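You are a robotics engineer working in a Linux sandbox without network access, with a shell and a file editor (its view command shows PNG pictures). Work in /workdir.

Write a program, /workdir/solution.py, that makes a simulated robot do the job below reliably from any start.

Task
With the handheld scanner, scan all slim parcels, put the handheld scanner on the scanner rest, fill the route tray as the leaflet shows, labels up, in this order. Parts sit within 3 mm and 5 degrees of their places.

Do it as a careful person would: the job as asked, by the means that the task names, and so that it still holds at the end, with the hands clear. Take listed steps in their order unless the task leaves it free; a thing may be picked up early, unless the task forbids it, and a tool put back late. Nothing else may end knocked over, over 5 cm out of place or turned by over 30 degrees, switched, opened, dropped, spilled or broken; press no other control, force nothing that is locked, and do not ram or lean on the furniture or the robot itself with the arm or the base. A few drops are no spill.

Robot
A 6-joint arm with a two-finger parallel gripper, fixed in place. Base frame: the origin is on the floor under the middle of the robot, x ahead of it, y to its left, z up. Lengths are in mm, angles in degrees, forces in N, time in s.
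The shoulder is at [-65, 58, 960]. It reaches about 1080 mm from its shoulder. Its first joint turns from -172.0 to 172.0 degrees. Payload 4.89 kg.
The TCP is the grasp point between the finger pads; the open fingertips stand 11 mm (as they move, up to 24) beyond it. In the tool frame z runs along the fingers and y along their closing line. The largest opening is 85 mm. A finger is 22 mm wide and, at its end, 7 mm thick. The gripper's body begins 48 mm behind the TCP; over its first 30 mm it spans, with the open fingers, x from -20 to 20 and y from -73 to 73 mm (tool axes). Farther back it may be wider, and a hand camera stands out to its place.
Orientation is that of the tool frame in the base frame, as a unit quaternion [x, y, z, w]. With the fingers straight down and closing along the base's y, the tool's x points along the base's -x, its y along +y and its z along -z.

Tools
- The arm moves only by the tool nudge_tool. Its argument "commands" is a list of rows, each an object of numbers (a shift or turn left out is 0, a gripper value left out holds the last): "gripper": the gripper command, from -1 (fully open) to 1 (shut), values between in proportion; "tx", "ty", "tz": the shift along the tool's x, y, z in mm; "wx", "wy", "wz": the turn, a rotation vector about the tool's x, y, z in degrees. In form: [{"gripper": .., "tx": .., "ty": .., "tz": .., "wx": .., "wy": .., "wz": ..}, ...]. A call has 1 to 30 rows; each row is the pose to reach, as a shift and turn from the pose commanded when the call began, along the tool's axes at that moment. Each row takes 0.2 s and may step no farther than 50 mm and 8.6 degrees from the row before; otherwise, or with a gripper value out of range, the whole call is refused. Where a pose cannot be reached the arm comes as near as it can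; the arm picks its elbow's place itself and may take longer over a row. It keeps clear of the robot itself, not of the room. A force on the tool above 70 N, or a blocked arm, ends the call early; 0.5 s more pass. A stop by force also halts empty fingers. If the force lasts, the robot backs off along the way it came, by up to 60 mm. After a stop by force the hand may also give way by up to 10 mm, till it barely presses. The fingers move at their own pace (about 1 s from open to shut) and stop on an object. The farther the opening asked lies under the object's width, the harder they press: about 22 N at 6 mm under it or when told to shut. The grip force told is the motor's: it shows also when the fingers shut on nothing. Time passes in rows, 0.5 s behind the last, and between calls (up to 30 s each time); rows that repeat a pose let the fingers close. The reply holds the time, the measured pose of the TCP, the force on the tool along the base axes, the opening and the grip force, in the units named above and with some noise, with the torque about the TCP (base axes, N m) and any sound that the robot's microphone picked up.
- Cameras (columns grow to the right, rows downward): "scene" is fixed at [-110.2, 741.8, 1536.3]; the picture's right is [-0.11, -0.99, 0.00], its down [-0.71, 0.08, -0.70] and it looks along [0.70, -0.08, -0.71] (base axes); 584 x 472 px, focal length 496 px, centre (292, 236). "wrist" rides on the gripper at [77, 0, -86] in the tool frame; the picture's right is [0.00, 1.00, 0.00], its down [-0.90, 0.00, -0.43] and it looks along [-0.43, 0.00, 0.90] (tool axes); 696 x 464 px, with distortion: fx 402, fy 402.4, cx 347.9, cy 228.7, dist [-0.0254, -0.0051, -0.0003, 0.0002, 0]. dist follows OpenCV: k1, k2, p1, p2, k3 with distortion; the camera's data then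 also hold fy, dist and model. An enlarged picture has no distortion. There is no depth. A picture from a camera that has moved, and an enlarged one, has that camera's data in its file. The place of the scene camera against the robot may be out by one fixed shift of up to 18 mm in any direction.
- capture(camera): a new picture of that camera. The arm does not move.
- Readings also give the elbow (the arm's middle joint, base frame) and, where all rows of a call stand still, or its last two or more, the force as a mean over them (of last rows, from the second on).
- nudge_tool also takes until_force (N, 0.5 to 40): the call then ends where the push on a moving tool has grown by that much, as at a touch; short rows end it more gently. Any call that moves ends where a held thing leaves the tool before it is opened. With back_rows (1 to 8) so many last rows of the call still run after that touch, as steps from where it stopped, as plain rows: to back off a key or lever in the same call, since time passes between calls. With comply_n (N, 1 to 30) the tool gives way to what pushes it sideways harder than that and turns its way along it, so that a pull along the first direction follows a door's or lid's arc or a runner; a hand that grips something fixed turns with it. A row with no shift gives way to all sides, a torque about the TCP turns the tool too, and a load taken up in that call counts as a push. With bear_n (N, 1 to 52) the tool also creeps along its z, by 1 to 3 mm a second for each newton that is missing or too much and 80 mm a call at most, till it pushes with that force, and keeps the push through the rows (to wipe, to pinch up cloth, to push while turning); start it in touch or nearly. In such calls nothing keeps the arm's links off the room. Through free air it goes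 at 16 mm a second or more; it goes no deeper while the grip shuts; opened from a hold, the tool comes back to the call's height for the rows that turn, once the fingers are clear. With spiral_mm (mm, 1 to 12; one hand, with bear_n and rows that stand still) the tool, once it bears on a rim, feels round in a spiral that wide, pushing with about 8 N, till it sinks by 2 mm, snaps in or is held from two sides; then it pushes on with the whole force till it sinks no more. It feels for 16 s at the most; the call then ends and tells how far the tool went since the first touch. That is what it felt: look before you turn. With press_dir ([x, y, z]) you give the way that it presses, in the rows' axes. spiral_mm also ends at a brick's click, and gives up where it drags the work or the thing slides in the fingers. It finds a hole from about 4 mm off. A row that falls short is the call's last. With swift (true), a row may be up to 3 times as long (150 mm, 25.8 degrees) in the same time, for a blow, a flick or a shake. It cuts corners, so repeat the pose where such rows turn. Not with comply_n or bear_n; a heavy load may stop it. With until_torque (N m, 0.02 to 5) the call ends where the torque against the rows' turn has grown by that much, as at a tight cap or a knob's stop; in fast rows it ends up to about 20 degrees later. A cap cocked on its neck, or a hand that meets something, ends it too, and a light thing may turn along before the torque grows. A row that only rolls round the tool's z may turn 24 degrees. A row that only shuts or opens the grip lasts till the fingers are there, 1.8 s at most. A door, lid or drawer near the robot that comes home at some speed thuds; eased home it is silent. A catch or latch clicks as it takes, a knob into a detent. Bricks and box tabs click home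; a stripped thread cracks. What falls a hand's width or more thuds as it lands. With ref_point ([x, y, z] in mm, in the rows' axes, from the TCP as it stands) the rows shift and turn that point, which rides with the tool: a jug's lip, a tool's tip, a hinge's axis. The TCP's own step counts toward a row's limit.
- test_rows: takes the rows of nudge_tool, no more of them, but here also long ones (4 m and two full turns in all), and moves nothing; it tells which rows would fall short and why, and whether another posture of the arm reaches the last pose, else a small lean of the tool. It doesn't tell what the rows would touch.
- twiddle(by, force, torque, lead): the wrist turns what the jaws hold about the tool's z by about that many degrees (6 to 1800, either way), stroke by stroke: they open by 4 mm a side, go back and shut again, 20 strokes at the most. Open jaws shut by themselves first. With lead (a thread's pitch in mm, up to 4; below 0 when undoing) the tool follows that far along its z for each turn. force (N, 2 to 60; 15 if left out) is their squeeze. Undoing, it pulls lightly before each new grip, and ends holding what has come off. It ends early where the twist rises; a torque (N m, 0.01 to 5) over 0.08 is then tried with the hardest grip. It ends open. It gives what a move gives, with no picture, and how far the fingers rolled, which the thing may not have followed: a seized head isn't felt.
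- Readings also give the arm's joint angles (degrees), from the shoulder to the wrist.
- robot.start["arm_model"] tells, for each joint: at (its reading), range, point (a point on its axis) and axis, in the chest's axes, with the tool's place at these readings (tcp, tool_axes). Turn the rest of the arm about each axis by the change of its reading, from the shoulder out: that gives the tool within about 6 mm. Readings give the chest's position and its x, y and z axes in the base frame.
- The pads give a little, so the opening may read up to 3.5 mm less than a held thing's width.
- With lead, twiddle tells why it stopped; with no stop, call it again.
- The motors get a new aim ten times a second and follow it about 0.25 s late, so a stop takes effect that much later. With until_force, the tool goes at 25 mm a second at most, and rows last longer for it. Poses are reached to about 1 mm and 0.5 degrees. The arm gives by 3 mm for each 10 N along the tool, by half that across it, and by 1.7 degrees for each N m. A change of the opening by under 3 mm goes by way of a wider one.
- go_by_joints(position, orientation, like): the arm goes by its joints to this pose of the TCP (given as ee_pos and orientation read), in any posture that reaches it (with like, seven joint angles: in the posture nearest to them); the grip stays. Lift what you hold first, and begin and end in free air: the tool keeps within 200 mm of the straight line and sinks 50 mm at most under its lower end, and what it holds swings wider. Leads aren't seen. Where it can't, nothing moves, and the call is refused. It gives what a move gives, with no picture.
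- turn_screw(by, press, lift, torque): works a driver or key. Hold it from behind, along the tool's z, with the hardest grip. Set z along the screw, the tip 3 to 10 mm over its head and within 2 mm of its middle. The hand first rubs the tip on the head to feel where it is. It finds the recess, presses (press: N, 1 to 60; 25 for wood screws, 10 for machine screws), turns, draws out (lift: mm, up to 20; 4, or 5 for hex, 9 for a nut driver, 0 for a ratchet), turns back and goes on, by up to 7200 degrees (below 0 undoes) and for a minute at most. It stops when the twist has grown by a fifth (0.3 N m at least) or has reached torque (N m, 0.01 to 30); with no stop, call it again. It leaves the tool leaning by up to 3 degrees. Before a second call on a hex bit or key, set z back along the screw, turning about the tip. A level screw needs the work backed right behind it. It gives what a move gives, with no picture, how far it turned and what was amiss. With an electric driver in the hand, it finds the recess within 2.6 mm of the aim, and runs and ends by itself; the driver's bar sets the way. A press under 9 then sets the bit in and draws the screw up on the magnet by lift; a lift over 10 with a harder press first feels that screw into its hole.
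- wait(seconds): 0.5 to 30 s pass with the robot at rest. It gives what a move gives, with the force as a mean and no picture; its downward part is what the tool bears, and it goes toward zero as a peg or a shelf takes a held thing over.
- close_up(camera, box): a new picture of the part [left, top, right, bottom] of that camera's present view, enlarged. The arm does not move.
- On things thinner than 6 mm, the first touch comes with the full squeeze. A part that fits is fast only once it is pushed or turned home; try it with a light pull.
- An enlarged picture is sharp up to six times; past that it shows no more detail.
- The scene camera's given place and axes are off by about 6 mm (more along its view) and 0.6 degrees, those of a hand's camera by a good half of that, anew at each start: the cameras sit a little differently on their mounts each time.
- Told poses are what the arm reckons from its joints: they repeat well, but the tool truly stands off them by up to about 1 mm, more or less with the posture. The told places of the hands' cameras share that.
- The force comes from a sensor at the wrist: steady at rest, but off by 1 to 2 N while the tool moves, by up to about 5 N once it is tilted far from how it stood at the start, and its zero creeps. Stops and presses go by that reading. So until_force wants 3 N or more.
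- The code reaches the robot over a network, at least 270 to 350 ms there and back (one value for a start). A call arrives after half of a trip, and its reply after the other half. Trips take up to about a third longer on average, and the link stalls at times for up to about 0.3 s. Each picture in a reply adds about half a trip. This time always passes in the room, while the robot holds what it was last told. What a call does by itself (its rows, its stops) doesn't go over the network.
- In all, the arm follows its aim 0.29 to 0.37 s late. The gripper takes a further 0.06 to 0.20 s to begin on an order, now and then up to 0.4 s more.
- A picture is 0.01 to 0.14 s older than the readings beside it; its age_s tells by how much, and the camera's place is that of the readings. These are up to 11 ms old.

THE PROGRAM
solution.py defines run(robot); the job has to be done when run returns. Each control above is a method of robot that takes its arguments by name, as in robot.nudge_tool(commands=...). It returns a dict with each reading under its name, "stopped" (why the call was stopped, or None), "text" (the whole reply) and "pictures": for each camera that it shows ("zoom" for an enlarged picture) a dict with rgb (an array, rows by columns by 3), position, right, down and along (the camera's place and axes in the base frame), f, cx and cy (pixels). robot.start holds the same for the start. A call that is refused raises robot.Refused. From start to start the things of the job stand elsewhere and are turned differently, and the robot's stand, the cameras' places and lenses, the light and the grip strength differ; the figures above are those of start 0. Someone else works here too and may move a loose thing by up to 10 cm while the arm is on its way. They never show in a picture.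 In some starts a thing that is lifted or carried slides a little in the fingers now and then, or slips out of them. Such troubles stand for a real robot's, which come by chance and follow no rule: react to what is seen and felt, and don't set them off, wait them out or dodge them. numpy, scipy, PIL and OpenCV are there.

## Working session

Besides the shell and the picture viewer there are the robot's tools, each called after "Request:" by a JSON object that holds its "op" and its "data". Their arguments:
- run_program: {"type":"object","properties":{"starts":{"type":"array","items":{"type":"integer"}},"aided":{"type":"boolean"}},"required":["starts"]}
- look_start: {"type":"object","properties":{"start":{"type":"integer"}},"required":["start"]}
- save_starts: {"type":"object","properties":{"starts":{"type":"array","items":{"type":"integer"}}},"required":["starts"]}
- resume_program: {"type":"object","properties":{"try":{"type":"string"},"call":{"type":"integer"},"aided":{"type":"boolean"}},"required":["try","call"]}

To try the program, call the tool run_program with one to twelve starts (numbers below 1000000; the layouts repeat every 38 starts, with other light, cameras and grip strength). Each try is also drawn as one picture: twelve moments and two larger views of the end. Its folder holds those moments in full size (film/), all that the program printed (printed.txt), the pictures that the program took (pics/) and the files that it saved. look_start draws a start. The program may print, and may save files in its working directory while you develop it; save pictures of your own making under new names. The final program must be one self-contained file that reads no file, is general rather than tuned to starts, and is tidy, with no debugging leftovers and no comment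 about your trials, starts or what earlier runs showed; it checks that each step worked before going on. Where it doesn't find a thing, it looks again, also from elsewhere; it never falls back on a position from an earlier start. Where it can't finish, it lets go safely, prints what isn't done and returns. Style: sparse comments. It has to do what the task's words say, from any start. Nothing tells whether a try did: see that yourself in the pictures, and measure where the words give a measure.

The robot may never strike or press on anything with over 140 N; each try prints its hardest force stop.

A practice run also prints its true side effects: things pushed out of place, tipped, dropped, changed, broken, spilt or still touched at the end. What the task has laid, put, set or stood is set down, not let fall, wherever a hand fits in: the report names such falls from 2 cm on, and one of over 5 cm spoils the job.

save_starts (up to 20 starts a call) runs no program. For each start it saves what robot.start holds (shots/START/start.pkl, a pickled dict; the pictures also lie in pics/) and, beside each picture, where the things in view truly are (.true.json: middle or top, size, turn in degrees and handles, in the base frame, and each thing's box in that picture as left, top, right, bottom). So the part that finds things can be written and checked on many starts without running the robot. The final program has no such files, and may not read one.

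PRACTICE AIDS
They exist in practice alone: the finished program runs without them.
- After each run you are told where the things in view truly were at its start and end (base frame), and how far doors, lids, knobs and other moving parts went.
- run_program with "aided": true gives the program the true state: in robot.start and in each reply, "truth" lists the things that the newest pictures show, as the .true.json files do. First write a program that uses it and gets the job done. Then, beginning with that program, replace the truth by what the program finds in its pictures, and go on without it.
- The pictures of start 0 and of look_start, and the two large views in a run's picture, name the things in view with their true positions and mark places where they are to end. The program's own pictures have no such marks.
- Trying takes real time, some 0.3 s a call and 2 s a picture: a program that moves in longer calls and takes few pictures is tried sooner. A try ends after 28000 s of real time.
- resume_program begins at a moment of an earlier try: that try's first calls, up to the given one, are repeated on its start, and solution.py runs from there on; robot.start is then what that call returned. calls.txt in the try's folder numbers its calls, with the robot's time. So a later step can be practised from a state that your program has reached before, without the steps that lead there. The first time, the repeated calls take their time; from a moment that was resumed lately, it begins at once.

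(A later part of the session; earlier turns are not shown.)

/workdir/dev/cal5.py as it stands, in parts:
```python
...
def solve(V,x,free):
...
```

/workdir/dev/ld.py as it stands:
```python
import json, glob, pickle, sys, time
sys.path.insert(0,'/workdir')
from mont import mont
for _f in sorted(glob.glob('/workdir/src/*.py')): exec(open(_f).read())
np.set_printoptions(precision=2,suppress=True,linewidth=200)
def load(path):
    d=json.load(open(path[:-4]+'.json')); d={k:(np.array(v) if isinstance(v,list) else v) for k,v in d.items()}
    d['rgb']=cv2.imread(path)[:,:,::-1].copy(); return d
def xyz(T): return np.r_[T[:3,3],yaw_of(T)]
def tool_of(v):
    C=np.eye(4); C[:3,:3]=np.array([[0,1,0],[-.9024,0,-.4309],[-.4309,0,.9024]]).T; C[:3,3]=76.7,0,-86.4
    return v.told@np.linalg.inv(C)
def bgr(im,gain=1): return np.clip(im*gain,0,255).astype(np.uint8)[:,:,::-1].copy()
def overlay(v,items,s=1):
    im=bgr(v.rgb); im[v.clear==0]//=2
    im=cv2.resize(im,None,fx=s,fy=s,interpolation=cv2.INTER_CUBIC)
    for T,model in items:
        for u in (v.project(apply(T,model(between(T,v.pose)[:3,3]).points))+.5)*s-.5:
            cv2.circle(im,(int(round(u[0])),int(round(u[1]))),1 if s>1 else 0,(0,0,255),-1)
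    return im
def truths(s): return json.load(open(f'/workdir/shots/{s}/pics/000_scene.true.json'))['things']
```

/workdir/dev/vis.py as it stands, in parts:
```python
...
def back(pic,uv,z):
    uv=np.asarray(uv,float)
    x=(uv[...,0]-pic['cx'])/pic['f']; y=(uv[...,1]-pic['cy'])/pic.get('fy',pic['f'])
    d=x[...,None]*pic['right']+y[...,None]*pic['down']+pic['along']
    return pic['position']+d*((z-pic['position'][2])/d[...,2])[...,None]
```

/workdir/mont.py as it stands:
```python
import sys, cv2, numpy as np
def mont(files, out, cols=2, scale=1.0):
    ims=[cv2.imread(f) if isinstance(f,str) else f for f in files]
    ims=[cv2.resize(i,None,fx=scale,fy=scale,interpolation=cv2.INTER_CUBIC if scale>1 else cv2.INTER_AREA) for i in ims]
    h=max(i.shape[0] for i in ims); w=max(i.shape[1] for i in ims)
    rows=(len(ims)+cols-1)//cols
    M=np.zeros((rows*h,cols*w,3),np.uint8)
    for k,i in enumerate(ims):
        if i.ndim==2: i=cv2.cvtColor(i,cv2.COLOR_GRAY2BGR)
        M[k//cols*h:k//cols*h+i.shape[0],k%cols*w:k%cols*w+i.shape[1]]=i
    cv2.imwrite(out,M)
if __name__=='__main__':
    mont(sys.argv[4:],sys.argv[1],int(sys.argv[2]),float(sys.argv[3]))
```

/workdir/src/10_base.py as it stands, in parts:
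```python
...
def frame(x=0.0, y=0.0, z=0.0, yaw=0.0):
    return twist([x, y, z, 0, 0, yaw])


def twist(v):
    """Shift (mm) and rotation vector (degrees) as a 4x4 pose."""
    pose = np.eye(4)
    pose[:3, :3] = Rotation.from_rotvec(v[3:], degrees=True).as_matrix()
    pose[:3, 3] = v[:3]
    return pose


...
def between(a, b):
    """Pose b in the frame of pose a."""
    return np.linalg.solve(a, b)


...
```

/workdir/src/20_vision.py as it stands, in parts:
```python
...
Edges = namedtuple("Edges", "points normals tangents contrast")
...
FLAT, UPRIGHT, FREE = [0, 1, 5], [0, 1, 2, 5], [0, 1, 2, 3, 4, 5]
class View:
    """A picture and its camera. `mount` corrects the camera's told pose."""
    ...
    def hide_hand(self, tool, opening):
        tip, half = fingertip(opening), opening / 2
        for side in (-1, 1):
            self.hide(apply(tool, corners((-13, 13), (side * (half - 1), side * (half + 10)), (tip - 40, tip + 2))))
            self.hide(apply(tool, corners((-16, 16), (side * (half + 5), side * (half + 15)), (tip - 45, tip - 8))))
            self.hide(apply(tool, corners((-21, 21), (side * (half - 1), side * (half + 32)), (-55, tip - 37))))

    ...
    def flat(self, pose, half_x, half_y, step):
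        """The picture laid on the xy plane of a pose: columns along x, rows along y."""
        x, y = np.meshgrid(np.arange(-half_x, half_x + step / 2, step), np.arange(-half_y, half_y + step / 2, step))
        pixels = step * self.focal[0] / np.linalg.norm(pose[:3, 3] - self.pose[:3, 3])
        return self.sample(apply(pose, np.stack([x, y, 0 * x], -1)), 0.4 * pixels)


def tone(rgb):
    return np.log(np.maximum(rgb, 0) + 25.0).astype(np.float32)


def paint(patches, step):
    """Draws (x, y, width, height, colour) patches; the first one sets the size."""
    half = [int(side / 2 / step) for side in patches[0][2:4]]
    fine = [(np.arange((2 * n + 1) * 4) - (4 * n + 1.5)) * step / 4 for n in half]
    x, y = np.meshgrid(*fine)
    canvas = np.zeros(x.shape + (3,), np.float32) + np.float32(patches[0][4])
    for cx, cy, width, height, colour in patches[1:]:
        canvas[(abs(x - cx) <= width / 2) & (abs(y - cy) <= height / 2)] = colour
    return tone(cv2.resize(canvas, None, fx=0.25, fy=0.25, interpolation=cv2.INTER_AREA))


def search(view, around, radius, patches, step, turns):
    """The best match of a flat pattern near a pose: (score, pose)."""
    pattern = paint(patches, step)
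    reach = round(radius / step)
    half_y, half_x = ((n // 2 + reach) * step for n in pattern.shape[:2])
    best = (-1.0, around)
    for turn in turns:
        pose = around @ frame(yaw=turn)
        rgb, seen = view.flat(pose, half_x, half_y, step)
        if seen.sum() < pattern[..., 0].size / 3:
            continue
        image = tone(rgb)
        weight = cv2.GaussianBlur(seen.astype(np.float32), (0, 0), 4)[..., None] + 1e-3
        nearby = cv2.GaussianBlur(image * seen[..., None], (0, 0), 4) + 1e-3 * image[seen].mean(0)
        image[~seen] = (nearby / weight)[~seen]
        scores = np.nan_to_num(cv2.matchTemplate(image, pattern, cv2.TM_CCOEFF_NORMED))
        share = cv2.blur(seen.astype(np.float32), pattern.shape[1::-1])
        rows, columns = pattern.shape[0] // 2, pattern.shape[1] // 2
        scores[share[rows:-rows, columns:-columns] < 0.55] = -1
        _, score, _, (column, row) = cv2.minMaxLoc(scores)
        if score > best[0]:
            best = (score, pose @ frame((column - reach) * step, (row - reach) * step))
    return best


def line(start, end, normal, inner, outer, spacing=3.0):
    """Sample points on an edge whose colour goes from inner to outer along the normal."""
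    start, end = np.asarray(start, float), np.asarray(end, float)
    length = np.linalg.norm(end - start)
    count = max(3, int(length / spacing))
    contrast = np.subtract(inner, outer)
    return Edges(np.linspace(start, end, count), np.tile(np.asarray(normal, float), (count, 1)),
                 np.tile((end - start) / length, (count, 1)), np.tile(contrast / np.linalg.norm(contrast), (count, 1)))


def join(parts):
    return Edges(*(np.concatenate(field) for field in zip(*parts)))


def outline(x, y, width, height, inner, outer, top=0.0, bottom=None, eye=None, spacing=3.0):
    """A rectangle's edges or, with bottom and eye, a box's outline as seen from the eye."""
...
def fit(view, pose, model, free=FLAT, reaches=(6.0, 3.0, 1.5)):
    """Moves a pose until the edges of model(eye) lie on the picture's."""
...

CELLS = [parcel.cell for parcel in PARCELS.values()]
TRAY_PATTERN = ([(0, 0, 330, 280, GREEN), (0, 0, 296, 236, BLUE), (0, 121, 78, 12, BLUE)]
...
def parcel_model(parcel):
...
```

View /workdir/tmp/a.png

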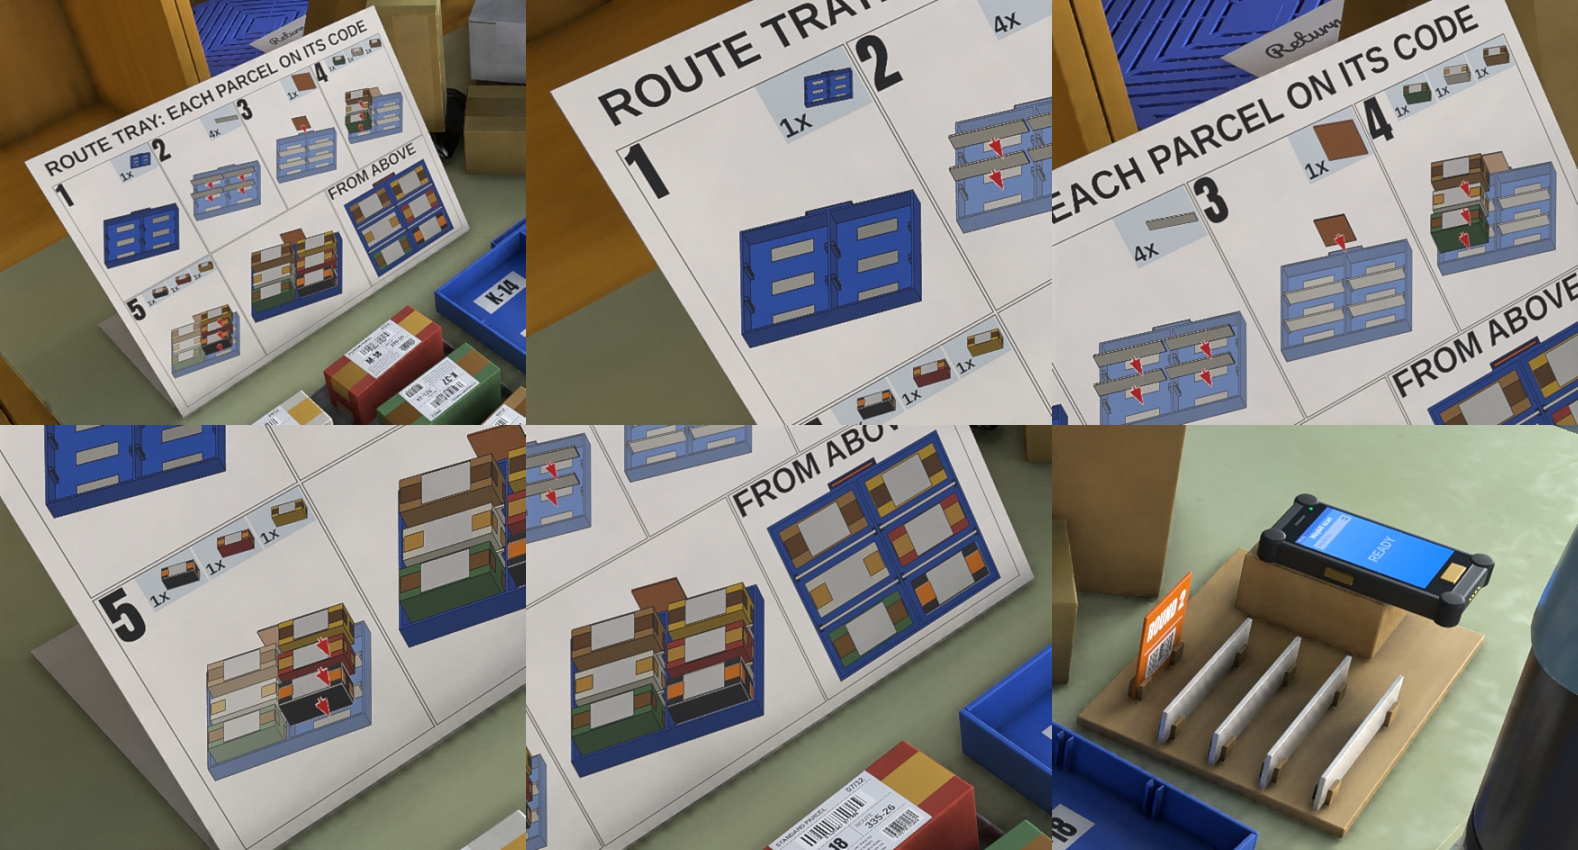

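View /workdir/tmp/b.png

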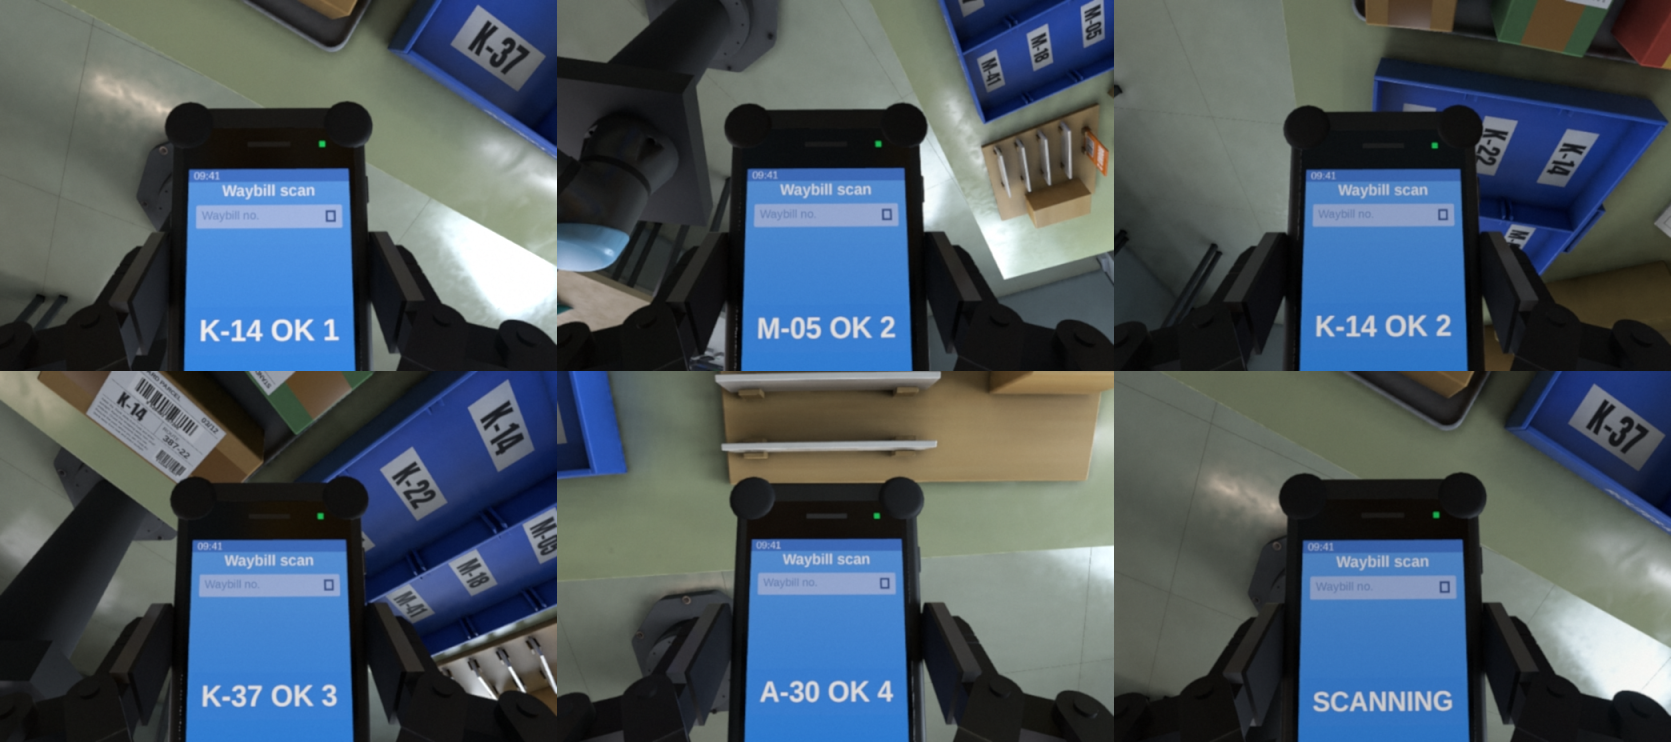

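```bash
cd /workdir; cat > dev/t.py <<'E'
exec(open('dev/ld.py').read())
x=np.load('tmp/x5.npy'); M=twist(x[:6])
D='runs/010_start5/pics/'
t=truths(5)
h=[x for x in t if x['name']=='handheld scanner'][0]
S0=frame(920,-45,829,-52)@frame(-90,17,-70)
ims=[]
for k in (66,68,72,75,79):
    v=View(load(D+f'{k:03d}_wrist.png'),M); v.hide_hand(tool_of(v),85)
    t0=time.time(); sc,S=search(v,S0@frame(30,40),150,STAND_PATTERN,6,range(-40,41,5))
    f=fit(v,S,stand_model,reaches=(12,5,2)); g=fit(v,S0@frame(*REST),scanner_model,UPRIGHT)
    print(k,round(sc,2),xyz(S),xyz(f.pose),round(f.share,2),f.count,xyz(g.pose),round(g.share,2),xyz(between(f.pose,g.pose)),round(time.time()-t0,2))
    ims.append(overlay(v,[(f.pose,stand_model),(g.pose,scanner_model)]))
for k in (44,):
    v=View(load(D+f'{k:03d}_wrist.png'),M); v.hide_hand(tool_of(v),85); it=[]
    for code,p in PARCELS.items():
        h=[x for x in t if x['name']=='slim parcel' and x['size'][2]==p.size[2]][0]
        f=fit(v,frame(*h['centre'][:2],754+p.size[2],h['yaw']),parcel_model(p),UPRIGHT); it.append((f.pose,parcel_model(p)))
        print(code,xyz(f.pose)-[*h['centre'][:2],754+p.size[2],h['yaw']],f.share,f.count)
    ims.append(overlay(v,it))
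mont(ims,'tmp/a.png',3,0.8)
E
python3 dev/t.py
```

```text
66 0.43 [869.88  49.72 759.   -57.  ] [861.38  55.59 759.   -51.63] 0.59 163 [921.26 -46.71 828.49 -51.54] 1.0 [117.37 -16.55  69.49   0.1 ] 0.3
68 0.4 [851.59  76.67 759.   -52.  ] [847.71  72.87 759.   -51.74] 0.46 142 [921.15 -46.49 827.78 -51.71] 0.95 [139.2  -16.25  68.78   0.04] 0.15
72 0.32 [821.06  91.85 759.   -27.  ] [827.97  98.17 759.   -31.99] 0.08 14 [920.57 -45.55 827.99 -51.6 ] 1.0 [154.68 -72.83  68.99 -19.61] 0.18
75 0.46 [860.07  64.82 759.   -57.  ] [852.41  67.38 759.   -51.8 ] 0.71 131 [921.42 -46.71 828.22 -51.7 ] 0.93 [132.34 -16.32  69.22   0.1 ] 0.15
79 0.31 [876.26 103.57 759.   -52.  ] [881.76 107.55 759.   -51.61] 0.36 97 [921.28 -45.43 828.05 -51.66] 1.0 [144.45 -64.03  69.05  -0.06] 0.27
K-37 [-0.68 -1.49  1.13  0.32] 1.0 128
K-22 [0. 0. 0. 0.] 0.0 0
K-14 [ 0.04 -1.01  1.05  0.31] 1.0 128
M-41 [-0.27  0.78 -3.86  0.33] 1.0 19
M-18 [ 0.01 -1.78  0.31  0.18] 1.0 65
M-05 [ 0.02 -2.23  0.85  0.26] 1.0 119
```

View /workdir/tmp/a.png

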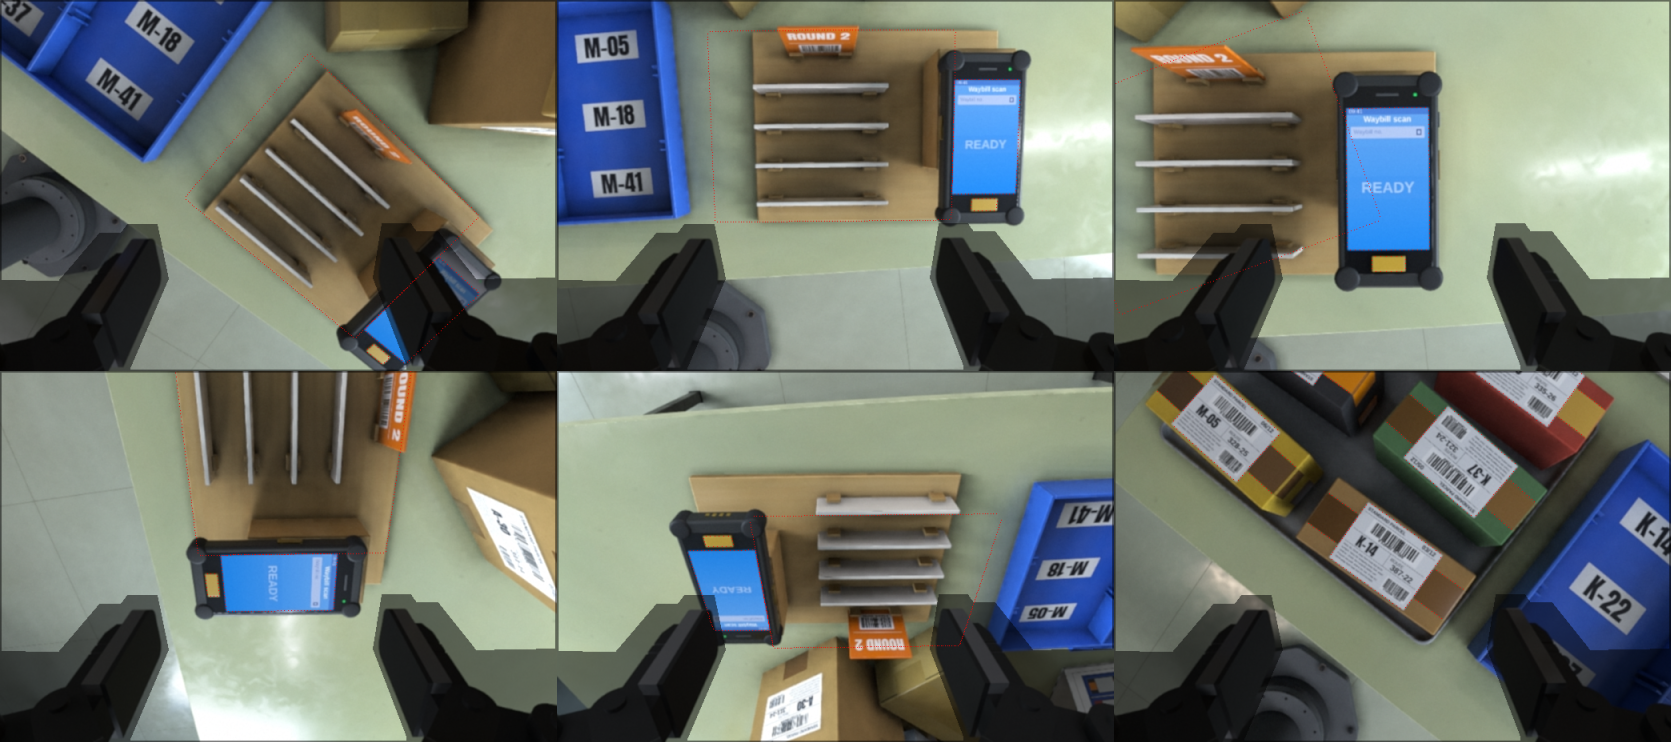

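```bash
cd /workdir; cat > src/10_base.py <<'E'
"""Scan the slim parcels, put the scanner back and fill the route tray as the leaflet shows."""
from collections import namedtuple
from itertools import product

import cv2
import numpy as np
from scipy.ndimage import gaussian_filter1d
from scipy.optimize import least_squares
from scipy.spatial.transform import Rotation

# Millimetres and degrees. A part's frame lies in the middle of its top face with x along its length.
# The frames of tray and stand lie in the middle of their floors, x to the right and y to the back.
DESK = 750.0
TRAY_FLOOR, TRAY_DEPTH = DESK + 6, 30.0
BOARD_TOP = DESK + 9
SCANNER, DIVIDER, CARD = (160.0, 76.0, 19.0), (137.0, 4.0, 30.0), (70.0, 3.0, 75.0)
REST = (90.0, -17.0, 70.0, 90.0)
DIVIDER_RACK, CARD_RACK = [(-60.0, y) for y in (-80.0, -40.0, 0.0, 40.0)], (-60.0, 80.0)
SLOTS, POCKET = [(-72.0, 38.0), (-72.0, -38.0), (72.0, 38.0), (72.0, -38.0)], (0.0, 121.0)

Kind = namedtuple("Kind", "size cell body tape")
PARCELS = {  # in the leaflet's order
    "K-37": Kind((122, 53, 62), (-72, -76), (60, 105, 70), (100, 70, 38)),
    "K-22": Kind((120, 52, 52), (-72, 0), (165, 168, 168), (150, 118, 58)),
    "K-14": Kind((124, 54, 58), (-72, 76), (140, 105, 62), (88, 60, 40)),
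    "M-41": Kind((120, 53, 60), (72, -76), (40, 42, 48), (190, 108, 26)),
    "M-18": Kind((124, 52, 56), (72, 0), (128, 45, 42), (150, 122, 65)),
    "M-05": Kind((121, 54, 54), (72, 76), (158, 132, 26), (82, 60, 42)),
}
PAPER, BLUE, GREEN, WOOD = (178, 183, 195), (35, 62, 155), (125, 135, 105), (135, 105, 62)
SCREEN, YELLOW, BLACK = (65, 145, 230), (195, 160, 65), (25, 27, 32)


class Trouble(Exception):
    """A step did not go as it should."""


def twist(v):
    """A shift and a rotation vector as a 4x4 pose."""
    pose = np.eye(4)
    pose[:3, :3] = Rotation.from_rotvec(v[3:], degrees=True).as_matrix()
    pose[:3, 3] = v[:3]
    return pose


def untwist(pose):
    return np.r_[pose[:3, 3], Rotation.from_matrix(pose[:3, :3]).as_rotvec(degrees=True)]


def frame(x=0.0, y=0.0, z=0.0, yaw=0.0):
    return twist([x, y, z, 0, 0, yaw])


def pitch(angle):
    return twist([0, 0, 0, 0, angle, 0])


def roll(angle):
    return twist([0, 0, 0, angle, 0, 0])


def between(a, b):
    """Pose b in the frame of pose a."""
    return np.linalg.solve(a, b)


def blend(a, b, share):
    return a @ twist(untwist(between(a, b)) * share)


def apply(pose, points):
    return np.asarray(points, float) @ pose[:3, :3].T + pose[:3, 3]


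def raised(pose, height):
    return frame(z=height) @ pose


def yaw_of(pose):
    return np.degrees(np.arctan2(-pose[0, 1], pose[1, 1]))


def near(a, b, distance, angle):
    v = untwist(between(a, b))
    return np.linalg.norm(v[:3]) <= distance and np.linalg.norm(v[3:]) <= angle


def corners(xs, ys, zs):
    return np.array(list(product(xs, ys, zs)), float)


def box_distance(points, pose, size):
    """Signed distance from a box that hangs below a pose."""
    local = apply(np.linalg.inv(pose), points) + (0, 0, size[2] / 2)
    excess = np.abs(local) - np.divide(size, 2)
    return np.linalg.norm(np.maximum(excess, 0), axis=-1) + np.minimum(excess.max(-1), 0)


def fingertip(opening):
    """How far the fingertips stand beyond the TCP."""
    return np.sqrt(57.15 ** 2 - (opening / 2 - 5.5) ** 2) - 32.6


E
python3 - <<'E'
s=open('/workdir/src/20_vision.py').read()
a=s.index('def tone(rgb)'); b=s.index('def line(')
s=s[:a]+'''def tone(rgb):
    return np.log(np.maximum(rgb, 0) + 25.0).astype(np.float32)


def woodiness(rgb):
    shade = tone(rgb)
    return np.clip(shade[..., :1] - shade[..., 1:2], 0.0, 0.12)


def paint(patches, step):
    """Draws (x, y, width, height, colour) patches; the first one sets the size."""
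    half = [int(side / 2 / step) for side in patches[0][2:4]]
    x, y = np.meshgrid(*((np.arange((2 * n + 1) * 4) - (4 * n + 1.5)) * step / 4 for n in half))
    canvas = np.zeros(x.shape + (3,), np.float32) + np.float32(patches[0][4])
    for cx, cy, width, height, colour in patches[1:]:
        canvas[(abs(x - cx) <= width / 2) & (abs(y - cy) <= height / 2)] = colour
    return cv2.resize(canvas, None, fx=0.25, fy=0.25, interpolation=cv2.INTER_AREA)


def search(view, around, radius, turns, patches, step, feature=tone):
    """The best few matches of a flat pattern near a pose, as (score, pose)."""
    pattern = feature(paint(patches, step))
    rows, columns, reach = pattern.shape[0] // 2, pattern.shape[1] // 2, round(radius / step)
    matches = []
    for turn in turns:
        pose = around @ frame(yaw=turn)
        rgb, seen = view.flat(pose, (columns + reach) * step, (rows + reach) * step, step)
        if seen.sum() < rows * columns:
            continue
        weight = cv2.GaussianBlur(seen.astype(np.float32), (0, 0), 4)[..., None] + 1e-3
        nearby = cv2.GaussianBlur(rgb * seen[..., None], (0, 0), 4) + 1e-3 * rgb[seen].mean(0)
        rgb[~seen] = (nearby / weight)[~seen]
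        scores = np.nan_to_num(cv2.matchTemplate(feature(rgb), pattern, cv2.TM_CCOEFF_NORMED))
        scores[cv2.blur(seen.astype(np.float32), pattern.shape[1::-1])[rows:-rows, columns:-columns] < 0.55] = 0
        peaks = (scores == cv2.dilate(scores, np.ones((9, 9)))) & (scores > 0.25)
        matches += [(scores[row, column], pose, (column - reach) * step, (row - reach) * step)
                    for row, column in zip(*np.nonzero(peaks))]
    best = []
    for score, pose, x, y in sorted(matches, key=lambda match: -match[0])[:150]:
        pose = pose @ frame(x, y)
        if len(best) < 6 and not any(near(pose, other, 25, 40) for _, other in best):
            best.append((score, pose))
    return best


def lettering(code, height=24):
    """A code in bold letters, roughly as the scanner shows it."""
    cells = []
    for letter in code:
        canvas = np.zeros((140, 140), np.uint8)
        cv2.putText(canvas, letter, (20, 110), cv2.FONT_HERSHEY_SIMPLEX, 3.5, 255, 14)
        x, y, width, tall = cv2.boundingRect(canvas)
        glyph = canvas[y:y + tall, x:x + width]
        if letter == "-":
            glyph = np.pad(glyph, ((3 * tall, 3 * tall // 2), (0, 0)))
        if letter == "1":
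            glyph = np.pad(glyph, ((0, 0), (0, width // 2)))
            glyph[-14:] = 255
        ink = {"-": 9, "M": 24}.get(letter, 22 if letter.isalpha() else 17)
        cells.append(np.pad(cv2.resize(glyph, (ink, height), interpolation=cv2.INTER_AREA), ((0, 0), (1, 1))))
    return np.hstack(cells)[:, 1:-1]


def read_code(band, codes):
    """The code that a line of white text begins with, if it is one of the codes."""
    red = band[..., 0]
    ink = red > (np.median(red) + np.percentile(red, 98)) / 2
    rows, columns = np.nonzero(ink.sum(1) > 8)[0], np.nonzero(ink.sum(0) > 1)[0]
    if len(rows) < 10 or len(columns) < 10:
        return None
    spaces = np.nonzero(np.diff(columns) > 0.33 * len(rows))[0]
    if not len(spaces):
        return None

    def softened(image):
        return cv2.GaussianBlur(cv2.resize(np.float32(image), (72, 24), interpolation=cv2.INTER_AREA), (0, 0), 1.5)

    word = softened(red[rows[0]:rows[-1] + 1, columns[0]:columns[spaces[0]] + 1])
    scores = {code: np.corrcoef(word.ravel(), softened(lettering(code)).ravel())[0, 1] for code in codes}
    best = max(scores, key=scores.get)
    return best if scores[best] > 0.72 else None


'''+s[b:]
s=s[:s.index('CELLS = [')]
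open('/workdir/src/20_vision.py','w').write(s)
E
cat > src/25_things.py <<'E'
# ---------------------------------------------------------------- the things

class Thing:
    """Something that the program finds, with its last known pose."""
    free, least = UPRIGHT, 30

    def __init__(self, name, size):
        self.name, self.size, self.pose = name, size, None

    def edges(self, eye):
        raise NotImplementedError

    def candidates(self, view, around, radius):
        return []

    def confirm(self, view, pose):
        """The pose if the picture shows this very thing there, or None."""
        return pose

    def shift_to(self, pose):
        self.pose = pose

    def track(self, view, start=None, free=None, reaches=(6.0, 3.0, 1.5)):
        """Refines the pose from a picture; tells whether the thing was seen."""
        result = fit(view, self.pose if start is None else start, self.edges, free or self.free, reaches)
        pose = self.confirm(view, result.pose) if result.share > 0.6 and result.count >= self.least else None
        if pose is not None:
            self.shift_to(pose)
        return pose is not None

    def find(self, view, around, radius):
        return any(self.track(view, pose, reaches=(10.0, 5.0, 3.0, 1.5))
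                   for _, pose in self.candidates(view, around, radius))

    def hull(self):
        length, width, height = self.size
        return apply(self.pose, corners((-length / 2 - 2, length / 2 + 2), (-width / 2 - 2, width / 2 + 2), (1, -height)))


class Holder(Thing):
    """Tray or stand; what it holds goes along with it, hides some edges and adds its own."""
    free, least = FLAT, 50
    fixtures = []

    def __init__(self, name):
        super().__init__(name, None)
        self.parts = {}

    def shift_to(self, pose):
        self.pose = pose
        for part, place in self.parts.items():
            part.pose = pose @ place

    def solids(self, without=None):
        return self.fixtures + [(place, part.size) for part, place in self.parts.items() if part is not without]

    def with_parts(self, edges, eye):
        groups = [(None, edges)]
        for part, place in self.parts.items():
            own = part.edges(apply(np.linalg.inv(place), eye))
            turn = place[:3, :3].T
            groups.append((part, Edges(apply(place, own.points), own.normals @ turn, own.tangents @ turn, own.contrast)))
        kept = []
        for part, group in groups:
            rays = eye - group.points
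            rays /= np.linalg.norm(rays, axis=1, keepdims=True)
            path = group.points[:, None] + rays[:, None] * np.arange(4, 90, 5)[:, None]
            clear = np.ones(len(rays), bool)
            for place, size in self.solids(part):
                clear &= box_distance(path, place, size).min(1) > 1.5
            kept.append(Edges(*(field[clear] for field in group)))
        return join(kept)


class Tray(Holder):
    fixtures = ([(frame(x, 0, TRAY_DEPTH), (4, 232, TRAY_DEPTH)) for x in (-144, 0, 144)]
                + [(frame(0, y, TRAY_DEPTH), (292, 4, TRAY_DEPTH)) for y in (-114, 114)])
    pattern = ([(0, 0, 330, 280, GREEN), (0, 0, 296, 236, BLUE), (*POCKET, 78, 12, BLUE)]
               + [(*kind.cell, 70, 30, (130, 135, 145)) for kind in PARCELS.values()])

    @staticmethod
    def labels():
        return join([outline(*kind.cell, 70.3, 30.4, PAPER, BLUE) for kind in PARCELS.values()])

    def edges(self, eye):
        return join([self.with_parts(self.labels(), eye),
                     outline(0, 0, 292, 232, BLUE, GREEN, TRAY_DEPTH - 0.5, -6, eye, 5)])

    def candidates(self, view, around, radius, turns=range(-45, 46, 5)):
        middle = raised(around, 9)
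        return [(score, raised(pose, -9)) for score, pose in search(view, middle, radius, turns, self.pattern, 6)]


class Stand(Holder):
    fixtures = [(frame(90, -17, 51), (76, 100, 51))]
    pattern = [(0, 0, 310, 250, GREEN), (0, 0, 270, 210, WOOD), (100, -17, 90, 180, (130, 122, 85))]

    def edges(self, eye):
        return self.with_parts(outline(0, 0, 270, 210, (1, 0, 0), (0, 0.8, 0.2), 0, -9, eye), eye)

    def candidates(self, view, around, radius):
        return search(view, around, radius, range(-45, 46, 5), self.pattern, 5, woodiness)


class Scanner(Thing):
    pattern = [(0, 0, 156, 76, BLACK), (1.5, 0, 103, 60, SCREEN), (35, 0, 8, 54, (160, 190, 235)),
               (-60, 0, 11, 24, YELLOW)]

    def edges(self, eye):
        return join([outline(1.5, 0, 103, 60, SCREEN, BLACK), outline(-60, 0, 11, 24, YELLOW, BLACK, 1)])

    def candidates(self, view, around, radius):
        return search(view, around, radius, range(-180, 180, 8), self.pattern, 4)

    def shown_code(self, view):
        band, _ = view.flat(self.pose @ frame(yaw=-90), 28.5, 7, 0.2)
        return read_code(band[::-1], PARCELS)


class Sheet(Thing):
    """A divider or the card, standing on edge."""
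    free, least = FLAT, 14

    def __init__(self, name, size, contrast):
        super().__init__(name, size)
        self.contrast = contrast

    def edges(self, eye):
        length, width, height = self.size
        return outline(0, 0, length, width, self.contrast, (0, 0, 0), 0, -height, eye)


class Parcel(Thing):
    print_marks = [(0, 11, 38, 9, (110, 112, 120)), (-14, -2.5, 17, 9, (95, 97, 105)), (21, -16, 18, 8, (115, 117, 125))]

    def __init__(self, code):
        self.code, self.kind = code, PARCELS[code]
        super().__init__(f"parcel {code}", self.kind.size)
        body, tape, reach = self.kind.body, self.kind.tape, self.size[0] / 2 - 3
        lines = []
        for side in (-1, 1):
            lines += [line((side * 33, -11, 0), (side * 33, 11, 0), (side, 0, 0), PAPER, tape, 1.5),
                      line((-30, side * 24.5, 0), (30, side * 24.5, 0), (0, side, 0), PAPER, body)]
            for end in (-1, 1):
                lines += [line((end * 36, side * 13, 0), (end * reach, side * 13, 0), (0, side, 0), tape, body, 2),
                          line((end * 33, side * 15, 0), (end * 33, side * 22, 0), (end, 0, 0), PAPER, body, 1.5)]
        self.lines = join(lines)

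    def edges(self, eye):
        return self.lines

    def candidates(self, view, around, radius):
        length, width, _ = self.size
        pattern = [(0, 0, length - 2, width - 1, self.kind.body), (0, 0, length, 26, self.kind.tape),
                   (0, 0, 66, 49, PAPER), (0, 0, 56, 40, (150, 154, 165))]
        return search(view, around, radius, range(-88, 89, 8), pattern, 4)

    def confirm(self, view, pose):
        """Checks the colours and turns the frame so that the label's print stands upright."""
        rgb, seen = view.flat(pose, 56, 23, 1.0)
        x, y = np.meshgrid(np.abs(np.arange(-56, 57)), np.abs(np.arange(-23, 24)))
        areas = [seen & area for area in (x < 31, (x > 37) & (y > 15), (x > 37) & (y < 11))]
        if min(area.sum() for area in areas) < 40:
            return None
        paper = np.percentile(rgb[areas[0]], 85, axis=0)
        colours = tone(np.array([np.median(rgb[area], axis=0) for area in areas[1:]]) * PAPER / paper)
        misfits = {code: np.var(colours - tone(np.array([kind.body, kind.tape]))) for code, kind in PARCELS.items()}
        if min(misfits, key=misfits.get) != self.code:
            return None
        marks = paint([(0, 0, 112, 46, PAPER)] + self.print_marks, 1.0)[..., 1]
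        upright = np.corrcoef((marks - marks[::-1, ::-1])[areas[0]], rgb[..., 1][areas[0]])[0, 1] >= 0
        return pose if upright else pose @ frame(yaw=180)


E
cat > dev/t.py <<'E'
exec(open('dev/ld.py').read())
x=np.load('tmp/x5.npy'); M=twist(x[:6])
D='runs/010_start5/pics/'
t=truths(5)
S0=frame(920,-45,759,-52)@frame(-90,17)
st=Stand('s'); sc=Scanner('sc',SCANNER); st.parts[sc]=frame(*REST)
dv=[Sheet('d',DIVIDER,(.3,.3,.9)) for _ in range(4)]
for d,p in zip(dv,DIVIDER_RACK): st.parts[d]=frame(*p,30)
cd=Sheet('c',CARD,(.75,-.6,-.2)); st.parts[cd]=frame(*CARD_RACK,75)
ims=[]
for k in (66,68,72,75,79):
    v=View(load(D+f'{k:03d}_wrist.png'),M); v.hide_hand(tool_of(v),85)
    t0=time.time(); c=st.candidates(v,S0@frame(30,40,0,12),150); ok=st.find(v,S0@frame(30,40,0,12),150)
    f=fit(v,S0,st.edges); st.shift_to(f.pose)
    print(k,ok,round(c[0][0],2),xyz(between(S0,c[0][1])),xyz(between(S0,f.pose)),round(f.share,2),f.count,round(time.time()-t0,2))
    ims.append(overlay(v,[(f.pose,st.edges)]))
    for p in st.parts:
        g=fit(v,p.pose,p.edges,p.free); print('    ',p.name,xyz(between(f.pose,g.pose)),round(g.share,2),g.count)
mont(ims,'tmp/a.png',3,0.8)
for k in (39,42,44,48,51,55,58,62):
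    v=View(load(D+f'{k:03d}_wrist.png'),M); v.hide_hand(tool_of(v),85); out=''; t0=time.time()
    for code in PARCELS:
        p=Parcel(code)
        h=[x for x in t if x['name']=='slim parcel' and x['size'][2]==p.size[2]][0]
        ok=p.find(v,frame(430,570,754+p.size[2],-49),250)
        out+=f" {code} {np.round(xyz(between(frame(*h['centre'][:2],754+p.size[2],h['yaw']),p.pose)),1) if ok else None}"
    print(k,out,round(time.time()-t0,1))
D='runs/011_start5/pics/'
for k in (23,44,74,100,115,21,10):
    v=View(load(D+f'{k:03d}_wrist.png'),M); tool=tool_of(v); v.hide_hand(tool,75)
    sc.pose=tool@np.linalg.inv(frame(13,0,1.5,180)@pitch(180)@pitch(35))
    p0=sc.pose; ok=sc.track(v,free=[0,2,4])
    print(k,ok,untwist(between(p0,sc.pose)),sc.shown_code(v))
E
python3 dev/t.py
```

```text
66 True 0.76 [ 1.41 -1.02  0.    2.  ] [ 1.02 -0.97  0.    0.43] 0.84 592 0.45
     sc [ 90.99 -16.79  69.48  90.03] 1.0 45
     d [-59.95 -79.97  30.    -0.03] 0.87 82
     d [-60.28 -40.03  30.    -0.01] 0.88 83
     d [-59.8   -0.25  30.    -0.08] 0.54 51
     d [-59.8   40.22  30.    -0.05] 1.0 94
     c [-60.42  79.75  75.    -0.25] 0.5 24
68 True 0.77 [1.24 3.97 0.   2.  ] [ 1.18 -1.    0.    0.46] 0.83 604 0.33
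     sc [ 90.57 -16.74  68.78  89.83] 0.95 112
     d [-60.16 -79.99  30.    -0.02] 0.88 83
     d [-60.12 -40.3   30.    -0.02] 1.0 94
     d [-60.09   0.22  30.    -0.07] 0.68 64
     d [-60.04  40.02  30.    -0.1 ] 0.89 84
     c [-60.12  79.56  75.    -0.11] 0.83 40
72 True 0.74 [-7.05  1.89  0.   -3.  ] [ 0.89 -0.67  0.    0.44] 0.64 407 0.64
     sc [ 89.77 -16.9   68.99  89.96] 1.0 118
     d [-59.82 -79.95  30.    -0.07] 0.62 28
     d [-59.5  -40.04  30.     0.  ] 0.79 74
     d [-59.45   0.13  30.    -0.13] 0.77 72
     d [-59.35  39.93  30.     0.  ] 0.83 78
     c [-59.53  79.47  75.    -0.1 ] 0.69 33
75 True 0.73 [1.24 3.97 0.   2.  ] [ 1.59 -0.82  0.    0.47] 0.76 392 0.35
     sc [ 90.49 -16.86  69.22  89.83] 0.93 110
     d [-60.93 -80.09  30.    -0.06] 0.9 57
     d [-61.33 -40.07  30.    -0.22] 0.71 44
     d [-60.55   0.24  30.    -0.12] 0.68 42
     d [-60.47  40.16  30.    -0.15] 0.92 57
     c [-60.59  79.75  75.    -0.21] 0.68 25
79 True 0.54 [ 6.59 -5.85  0.    2.  ] [ 0.7  -1.06  0.    0.6 ] 0.66 465 0.34
     sc [ 90.27 -16.13  69.05  89.74] 1.0 100
     d [-60.16 -79.94  30.    -0.2 ] 0.95 89
     d [-60.37 -40.22  30.    -0.27] 0.65 61
     d [-59.7   -0.48  30.    -0.24] 0.73 69
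     d [-60.3   39.11  30.    -0.22] 0.53 48
     c [-59.35  78.76  75.    -0.43] 0.58 28
39  K-37 [-0.   0.8  4.4  0.3] K-22 [ 1.7 -1.2  2.9  0.3] K-14 [-150.1    7.6   -0.4   -5.8] M-41 [-2.1  0.3  4.6  0.3] M-18 [ 0.6 -1.4  3.9  0.4] M-05 None 1.8
42  K-37 [0.9 0.7 3.6 0.2] K-22 [ 0.9 -0.8  1.6  0.4] K-14 [-151.     7.4   -1.7   -5.7] M-41 [-0.9  0.1  3.4  0.3] M-18 [-0.9 -1.3  4.3  0.4] M-05 None 1.6
44  K-37 [-0.7  1.5  1.1  0.3] K-22 None K-14 [-150.6    6.4   -3.2   -5.7] M-41 None M-18 [ 1.3 -1.2  0.3  0.2] M-05 None 2.3
48  K-37 None K-22 [ 1.2 -0.3  0.9  0.3] K-14 None M-41 [-1.3 -0.7  2.   0.3] M-18 None M-05 None 2.0
51  K-37 [-0.4  0.8  1.4  0.3] K-22 None K-14 [ 0.5 -0.2  1.1  0.4] M-41 [-1.7  0.4  1.7  0.3] M-18 [ 0.9 -1.1  1.3  0.3] M-05 None 2.3
55  K-37 [-0.3  1.1  1.5  0.4] K-22 [ 0.1 -9.8 11.6  0.5] K-14 [-150.8    6.8   -2.8   -5.7] M-41 [-1.2  0.8  1.8  0.3] M-18 None M-05 None 2.0
58  K-37 [-0.3  0.5  1.7  0.3] K-22 [ 1.  -0.7  0.7  0.2] K-14 None M-41 [-1.7 -0.2  1.9  0.3] M-18 [ 0.9 -0.7  1.7  0.3] M-05 None 1.9
62  K-37 None K-22 [ 1.  -0.7  1.1  0.3] K-14 [-150.9    7.2   -2.8   -5.6] M-41 [-1.1  0.1  1.9  0.3] M-18 [ 0.6 -0.9  1.4  0.3] M-05 None 1.9
23 True [-1.49 -0.   -2.15 -0.   -2.83 -0.  ] K-14
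44 True [-0.86  0.   -2.88 -0.   -1.37 -0.  ] M-05
74 True [-0.67 -0.   -4.7  -0.   -0.62  0.  ] K-14
100 True [-0.36 -0.   -5.1  -0.   -0.32  0.  ] K-37
115 True [ 0.63 -0.   -7.51  0.    0.37  0.  ] None
21 True [-1.51 -0.   -2.16 -0.   -2.93  0.  ] None
10 True [-1.65  0.   -1.14  0.   -1.17 -0.  ] None
```

View /workdir/tmp/a.png

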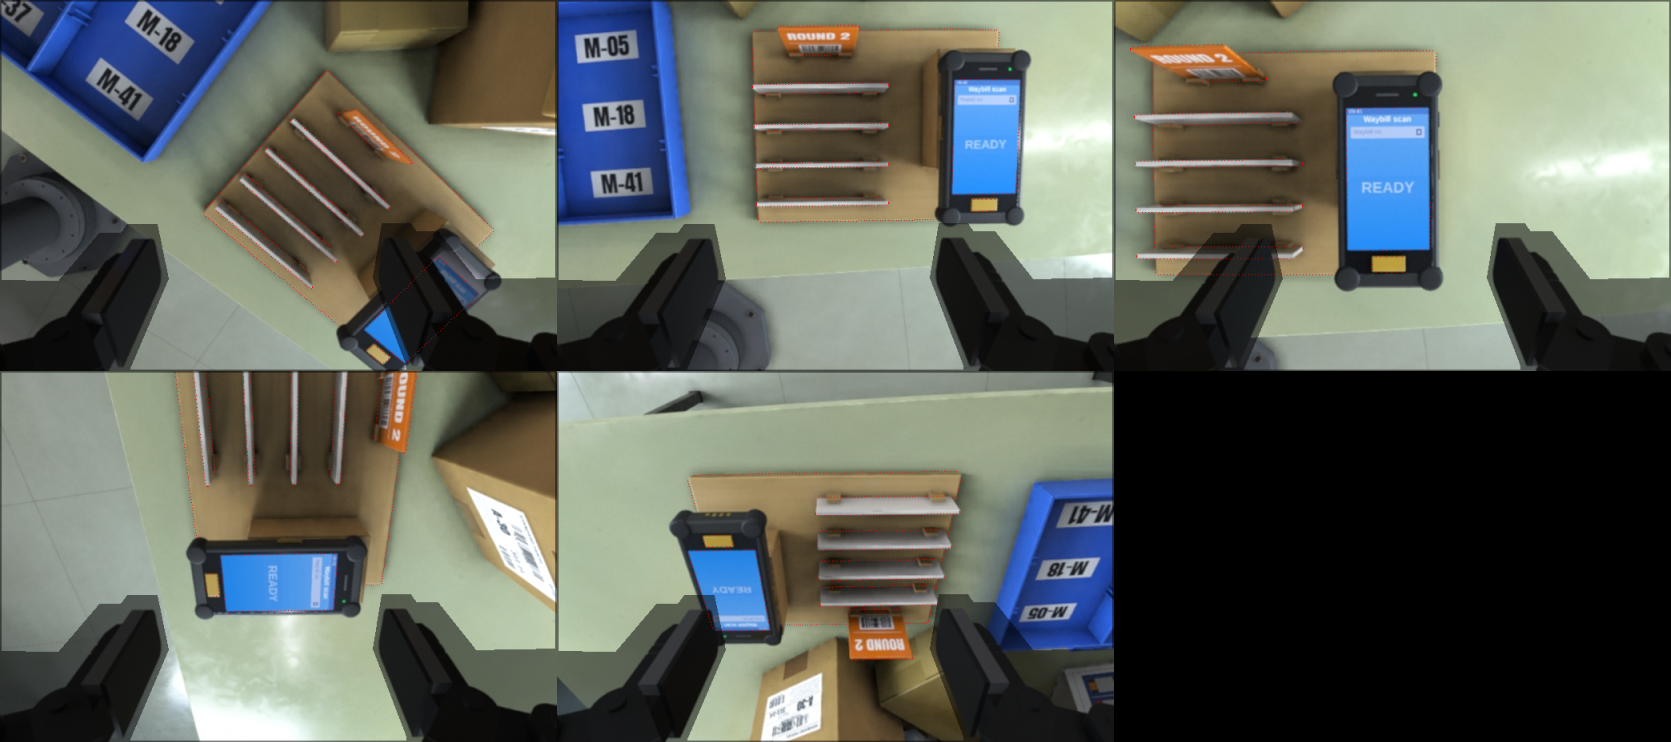

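```bash
cd /workdir; cat > dev/t.py <<'E'
exec(open('dev/ld.py').read())
x=np.load('tmp/x5.npy'); M=twist(x[:6])
D='runs/010_start5/pics/'
t=truths(5)
def cols(v,pose):
    rgb, seen = v.flat(pose, 56, 23, 1.0)
    x, y = np.meshgrid(np.abs(np.arange(-56, 57)), np.abs(np.arange(-23, 24)))
    areas = [seen & area for area in (x < 31, (x > 37) & (y > 15), (x > 37) & (y < 11))]
    if min(a.sum() for a in areas)<40: return None
    paper = np.percentile(rgb[areas[0]], 85, axis=0)
    return np.r_[paper,(np.array([np.median(rgb[area], axis=0) for area in areas[1:]]) * PAPER / paper).ravel()].round()
for code in PARCELS:
    p=Parcel(code); print(code,p.kind)
    for k in (39,42,44,51,58):
        v=View(load(D+f'{k:03d}_wrist.png'),M); v.hide_hand(tool_of(v),85)
        h=[x for x in t if x['name']=='slim parcel' and x['size'][2]==p.size[2]][0]
        f=fit(v,frame(*h['centre'][:2],754+p.size[2],h['yaw']),p.edges,UPRIGHT)
        if f.count>60: print('  ',k,cols(v,f.pose))
    A=[]
    for s in range(20):
        v=View(load(f'shots/{s}/pics/000_scene.png')); h=[x for x in truths(s) if x['name']=='slim parcel' and x['size'][2]==p.size[2]][0]
        c=p.candidates(v,frame(*h['centre'][:2],h['foot_top_z'][1],h['yaw']),40)
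        if c:
            f=fit(v,c[0][1],p.edges,FLAT)
            if f.share>.7: A.append(cols(v,f.pose))
    A=np.array([a for a in A if a is not None]); print('   scene',len(A),np.median(A,0),A.std(0).round())
E
python3 dev/t.py
```

```text
K-37 Kind(size=(122, 53, 62), cell=(-72, -76), body=(60, 105, 70), tape=(100, 70, 38))
   39 [165. 172. 182.  65.  92.  66.  96.  72.  46.]
   42 [166. 173. 183.  65.  92.  67. 108.  89.  69.]
   44 [173. 180. 191.  65.  93.  66.  95.  70.  40.]
   51 [172. 179. 190.  65.  93.  67.  94.  70.  41.]
   58 [180. 187. 199.  66.  94.  68. 107.  80.  46.]
   scene 16 [196.5 195.5 202.   63.   88.   63.   87.   66.   41. ] [21. 21. 22.  2.  2.  2.  4.  3.  3.]
K-22 Kind(size=(120, 52, 52), cell=(-72, 0), body=(165, 168, 168), tape=(150, 118, 58))
   39 [160. 166. 174. 154. 155. 156. 137. 110.  55.]
   42 [159. 164. 173. 153. 155. 155. 154. 126.  67.]
   58 [167. 173. 182. 155. 156. 157. 153. 125.  63.]
   scene 17 [191. 187. 189. 151. 152. 152. 128. 105.  56.] [21. 21. 22.  3.  3.  3.  3.  3.  6.]
K-14 Kind(size=(124, 54, 58), cell=(-72, 76), body=(140, 105, 62), tape=(88, 60, 40))
   39 [167. 172. 183. 119.  95.  64.  83.  60.  38.]
   42 [167. 173. 183. 118.  95.  64.  88.  68.  51.]
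   44 [175. 181. 191. 120.  96.  64.  83.  60.  36.]
   51 [174. 179. 190. 121.  96.  64.  93.  67.  39.]
   scene 17 [185. 191. 197. 114.  92.  62.  77.  55.  34.] [15. 15. 17.  3.  2.  2.  3.  2.  3.]
M-41 Kind(size=(120, 53, 60), cell=(72, -76), body=(40, 42, 48), tape=(190, 108, 26))
   39 [160. 165. 175.  42.  43.  47. 162.  96.  22.]
   42 [156. 161. 171.  43.  44.  48. 183. 112.  31.]
   51 [162. 167. 176.  43.  44.  48. 160.  95.  22.]
   58 [173. 179. 188.  45.  46.  51. 185. 114.  24.]
   scene 15 [181. 188. 192.  42.  40.  44. 150.  93.  21.] [22. 22. 23.  2.  2.  3.  4.  3. 13.]
M-18 Kind(size=(124, 52, 56), cell=(72, 0), body=(128, 45, 42), tape=(150, 122, 65))
   39 [167. 173. 183. 118.  52.  46. 134. 108.  56.]
   42 [169. 175. 185. 117.  53.  47. 135. 110.  59.]
   44 [180. 187. 198. 122.  53.  47. 154. 125.  60.]
   51 [176. 183. 194. 118.  52.  46. 136. 108.  54.]
   58 [184. 191. 202. 118.  53.  47. 135. 109.  57.]
   scene 20 [193.  194.  198.  108.5  50.   43.  129.5 105.   56. ] [19. 19. 21.  4.  2.  3.  3.  3.  4.]
M-05 Kind(size=(121, 54, 54), cell=(72, 76), body=(158, 132, 26), tape=(82, 60, 42))
   39 [164. 168. 176. 147. 125.  45.  75.  56.  37.]
   42 [159. 163. 171. 146. 124.  46.  83.  63.  44.]
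   44 [166. 170. 179. 149. 126.  46.  80.  60.  40.]
   51 [169. 174. 183. 147. 124.  45.  85.  64.  44.]
   scene 13 [193. 193. 193. 140. 120.  47.  70.  53.  36.] [19. 18. 20.  3.  3.  5.  2.  2.  4.]
```

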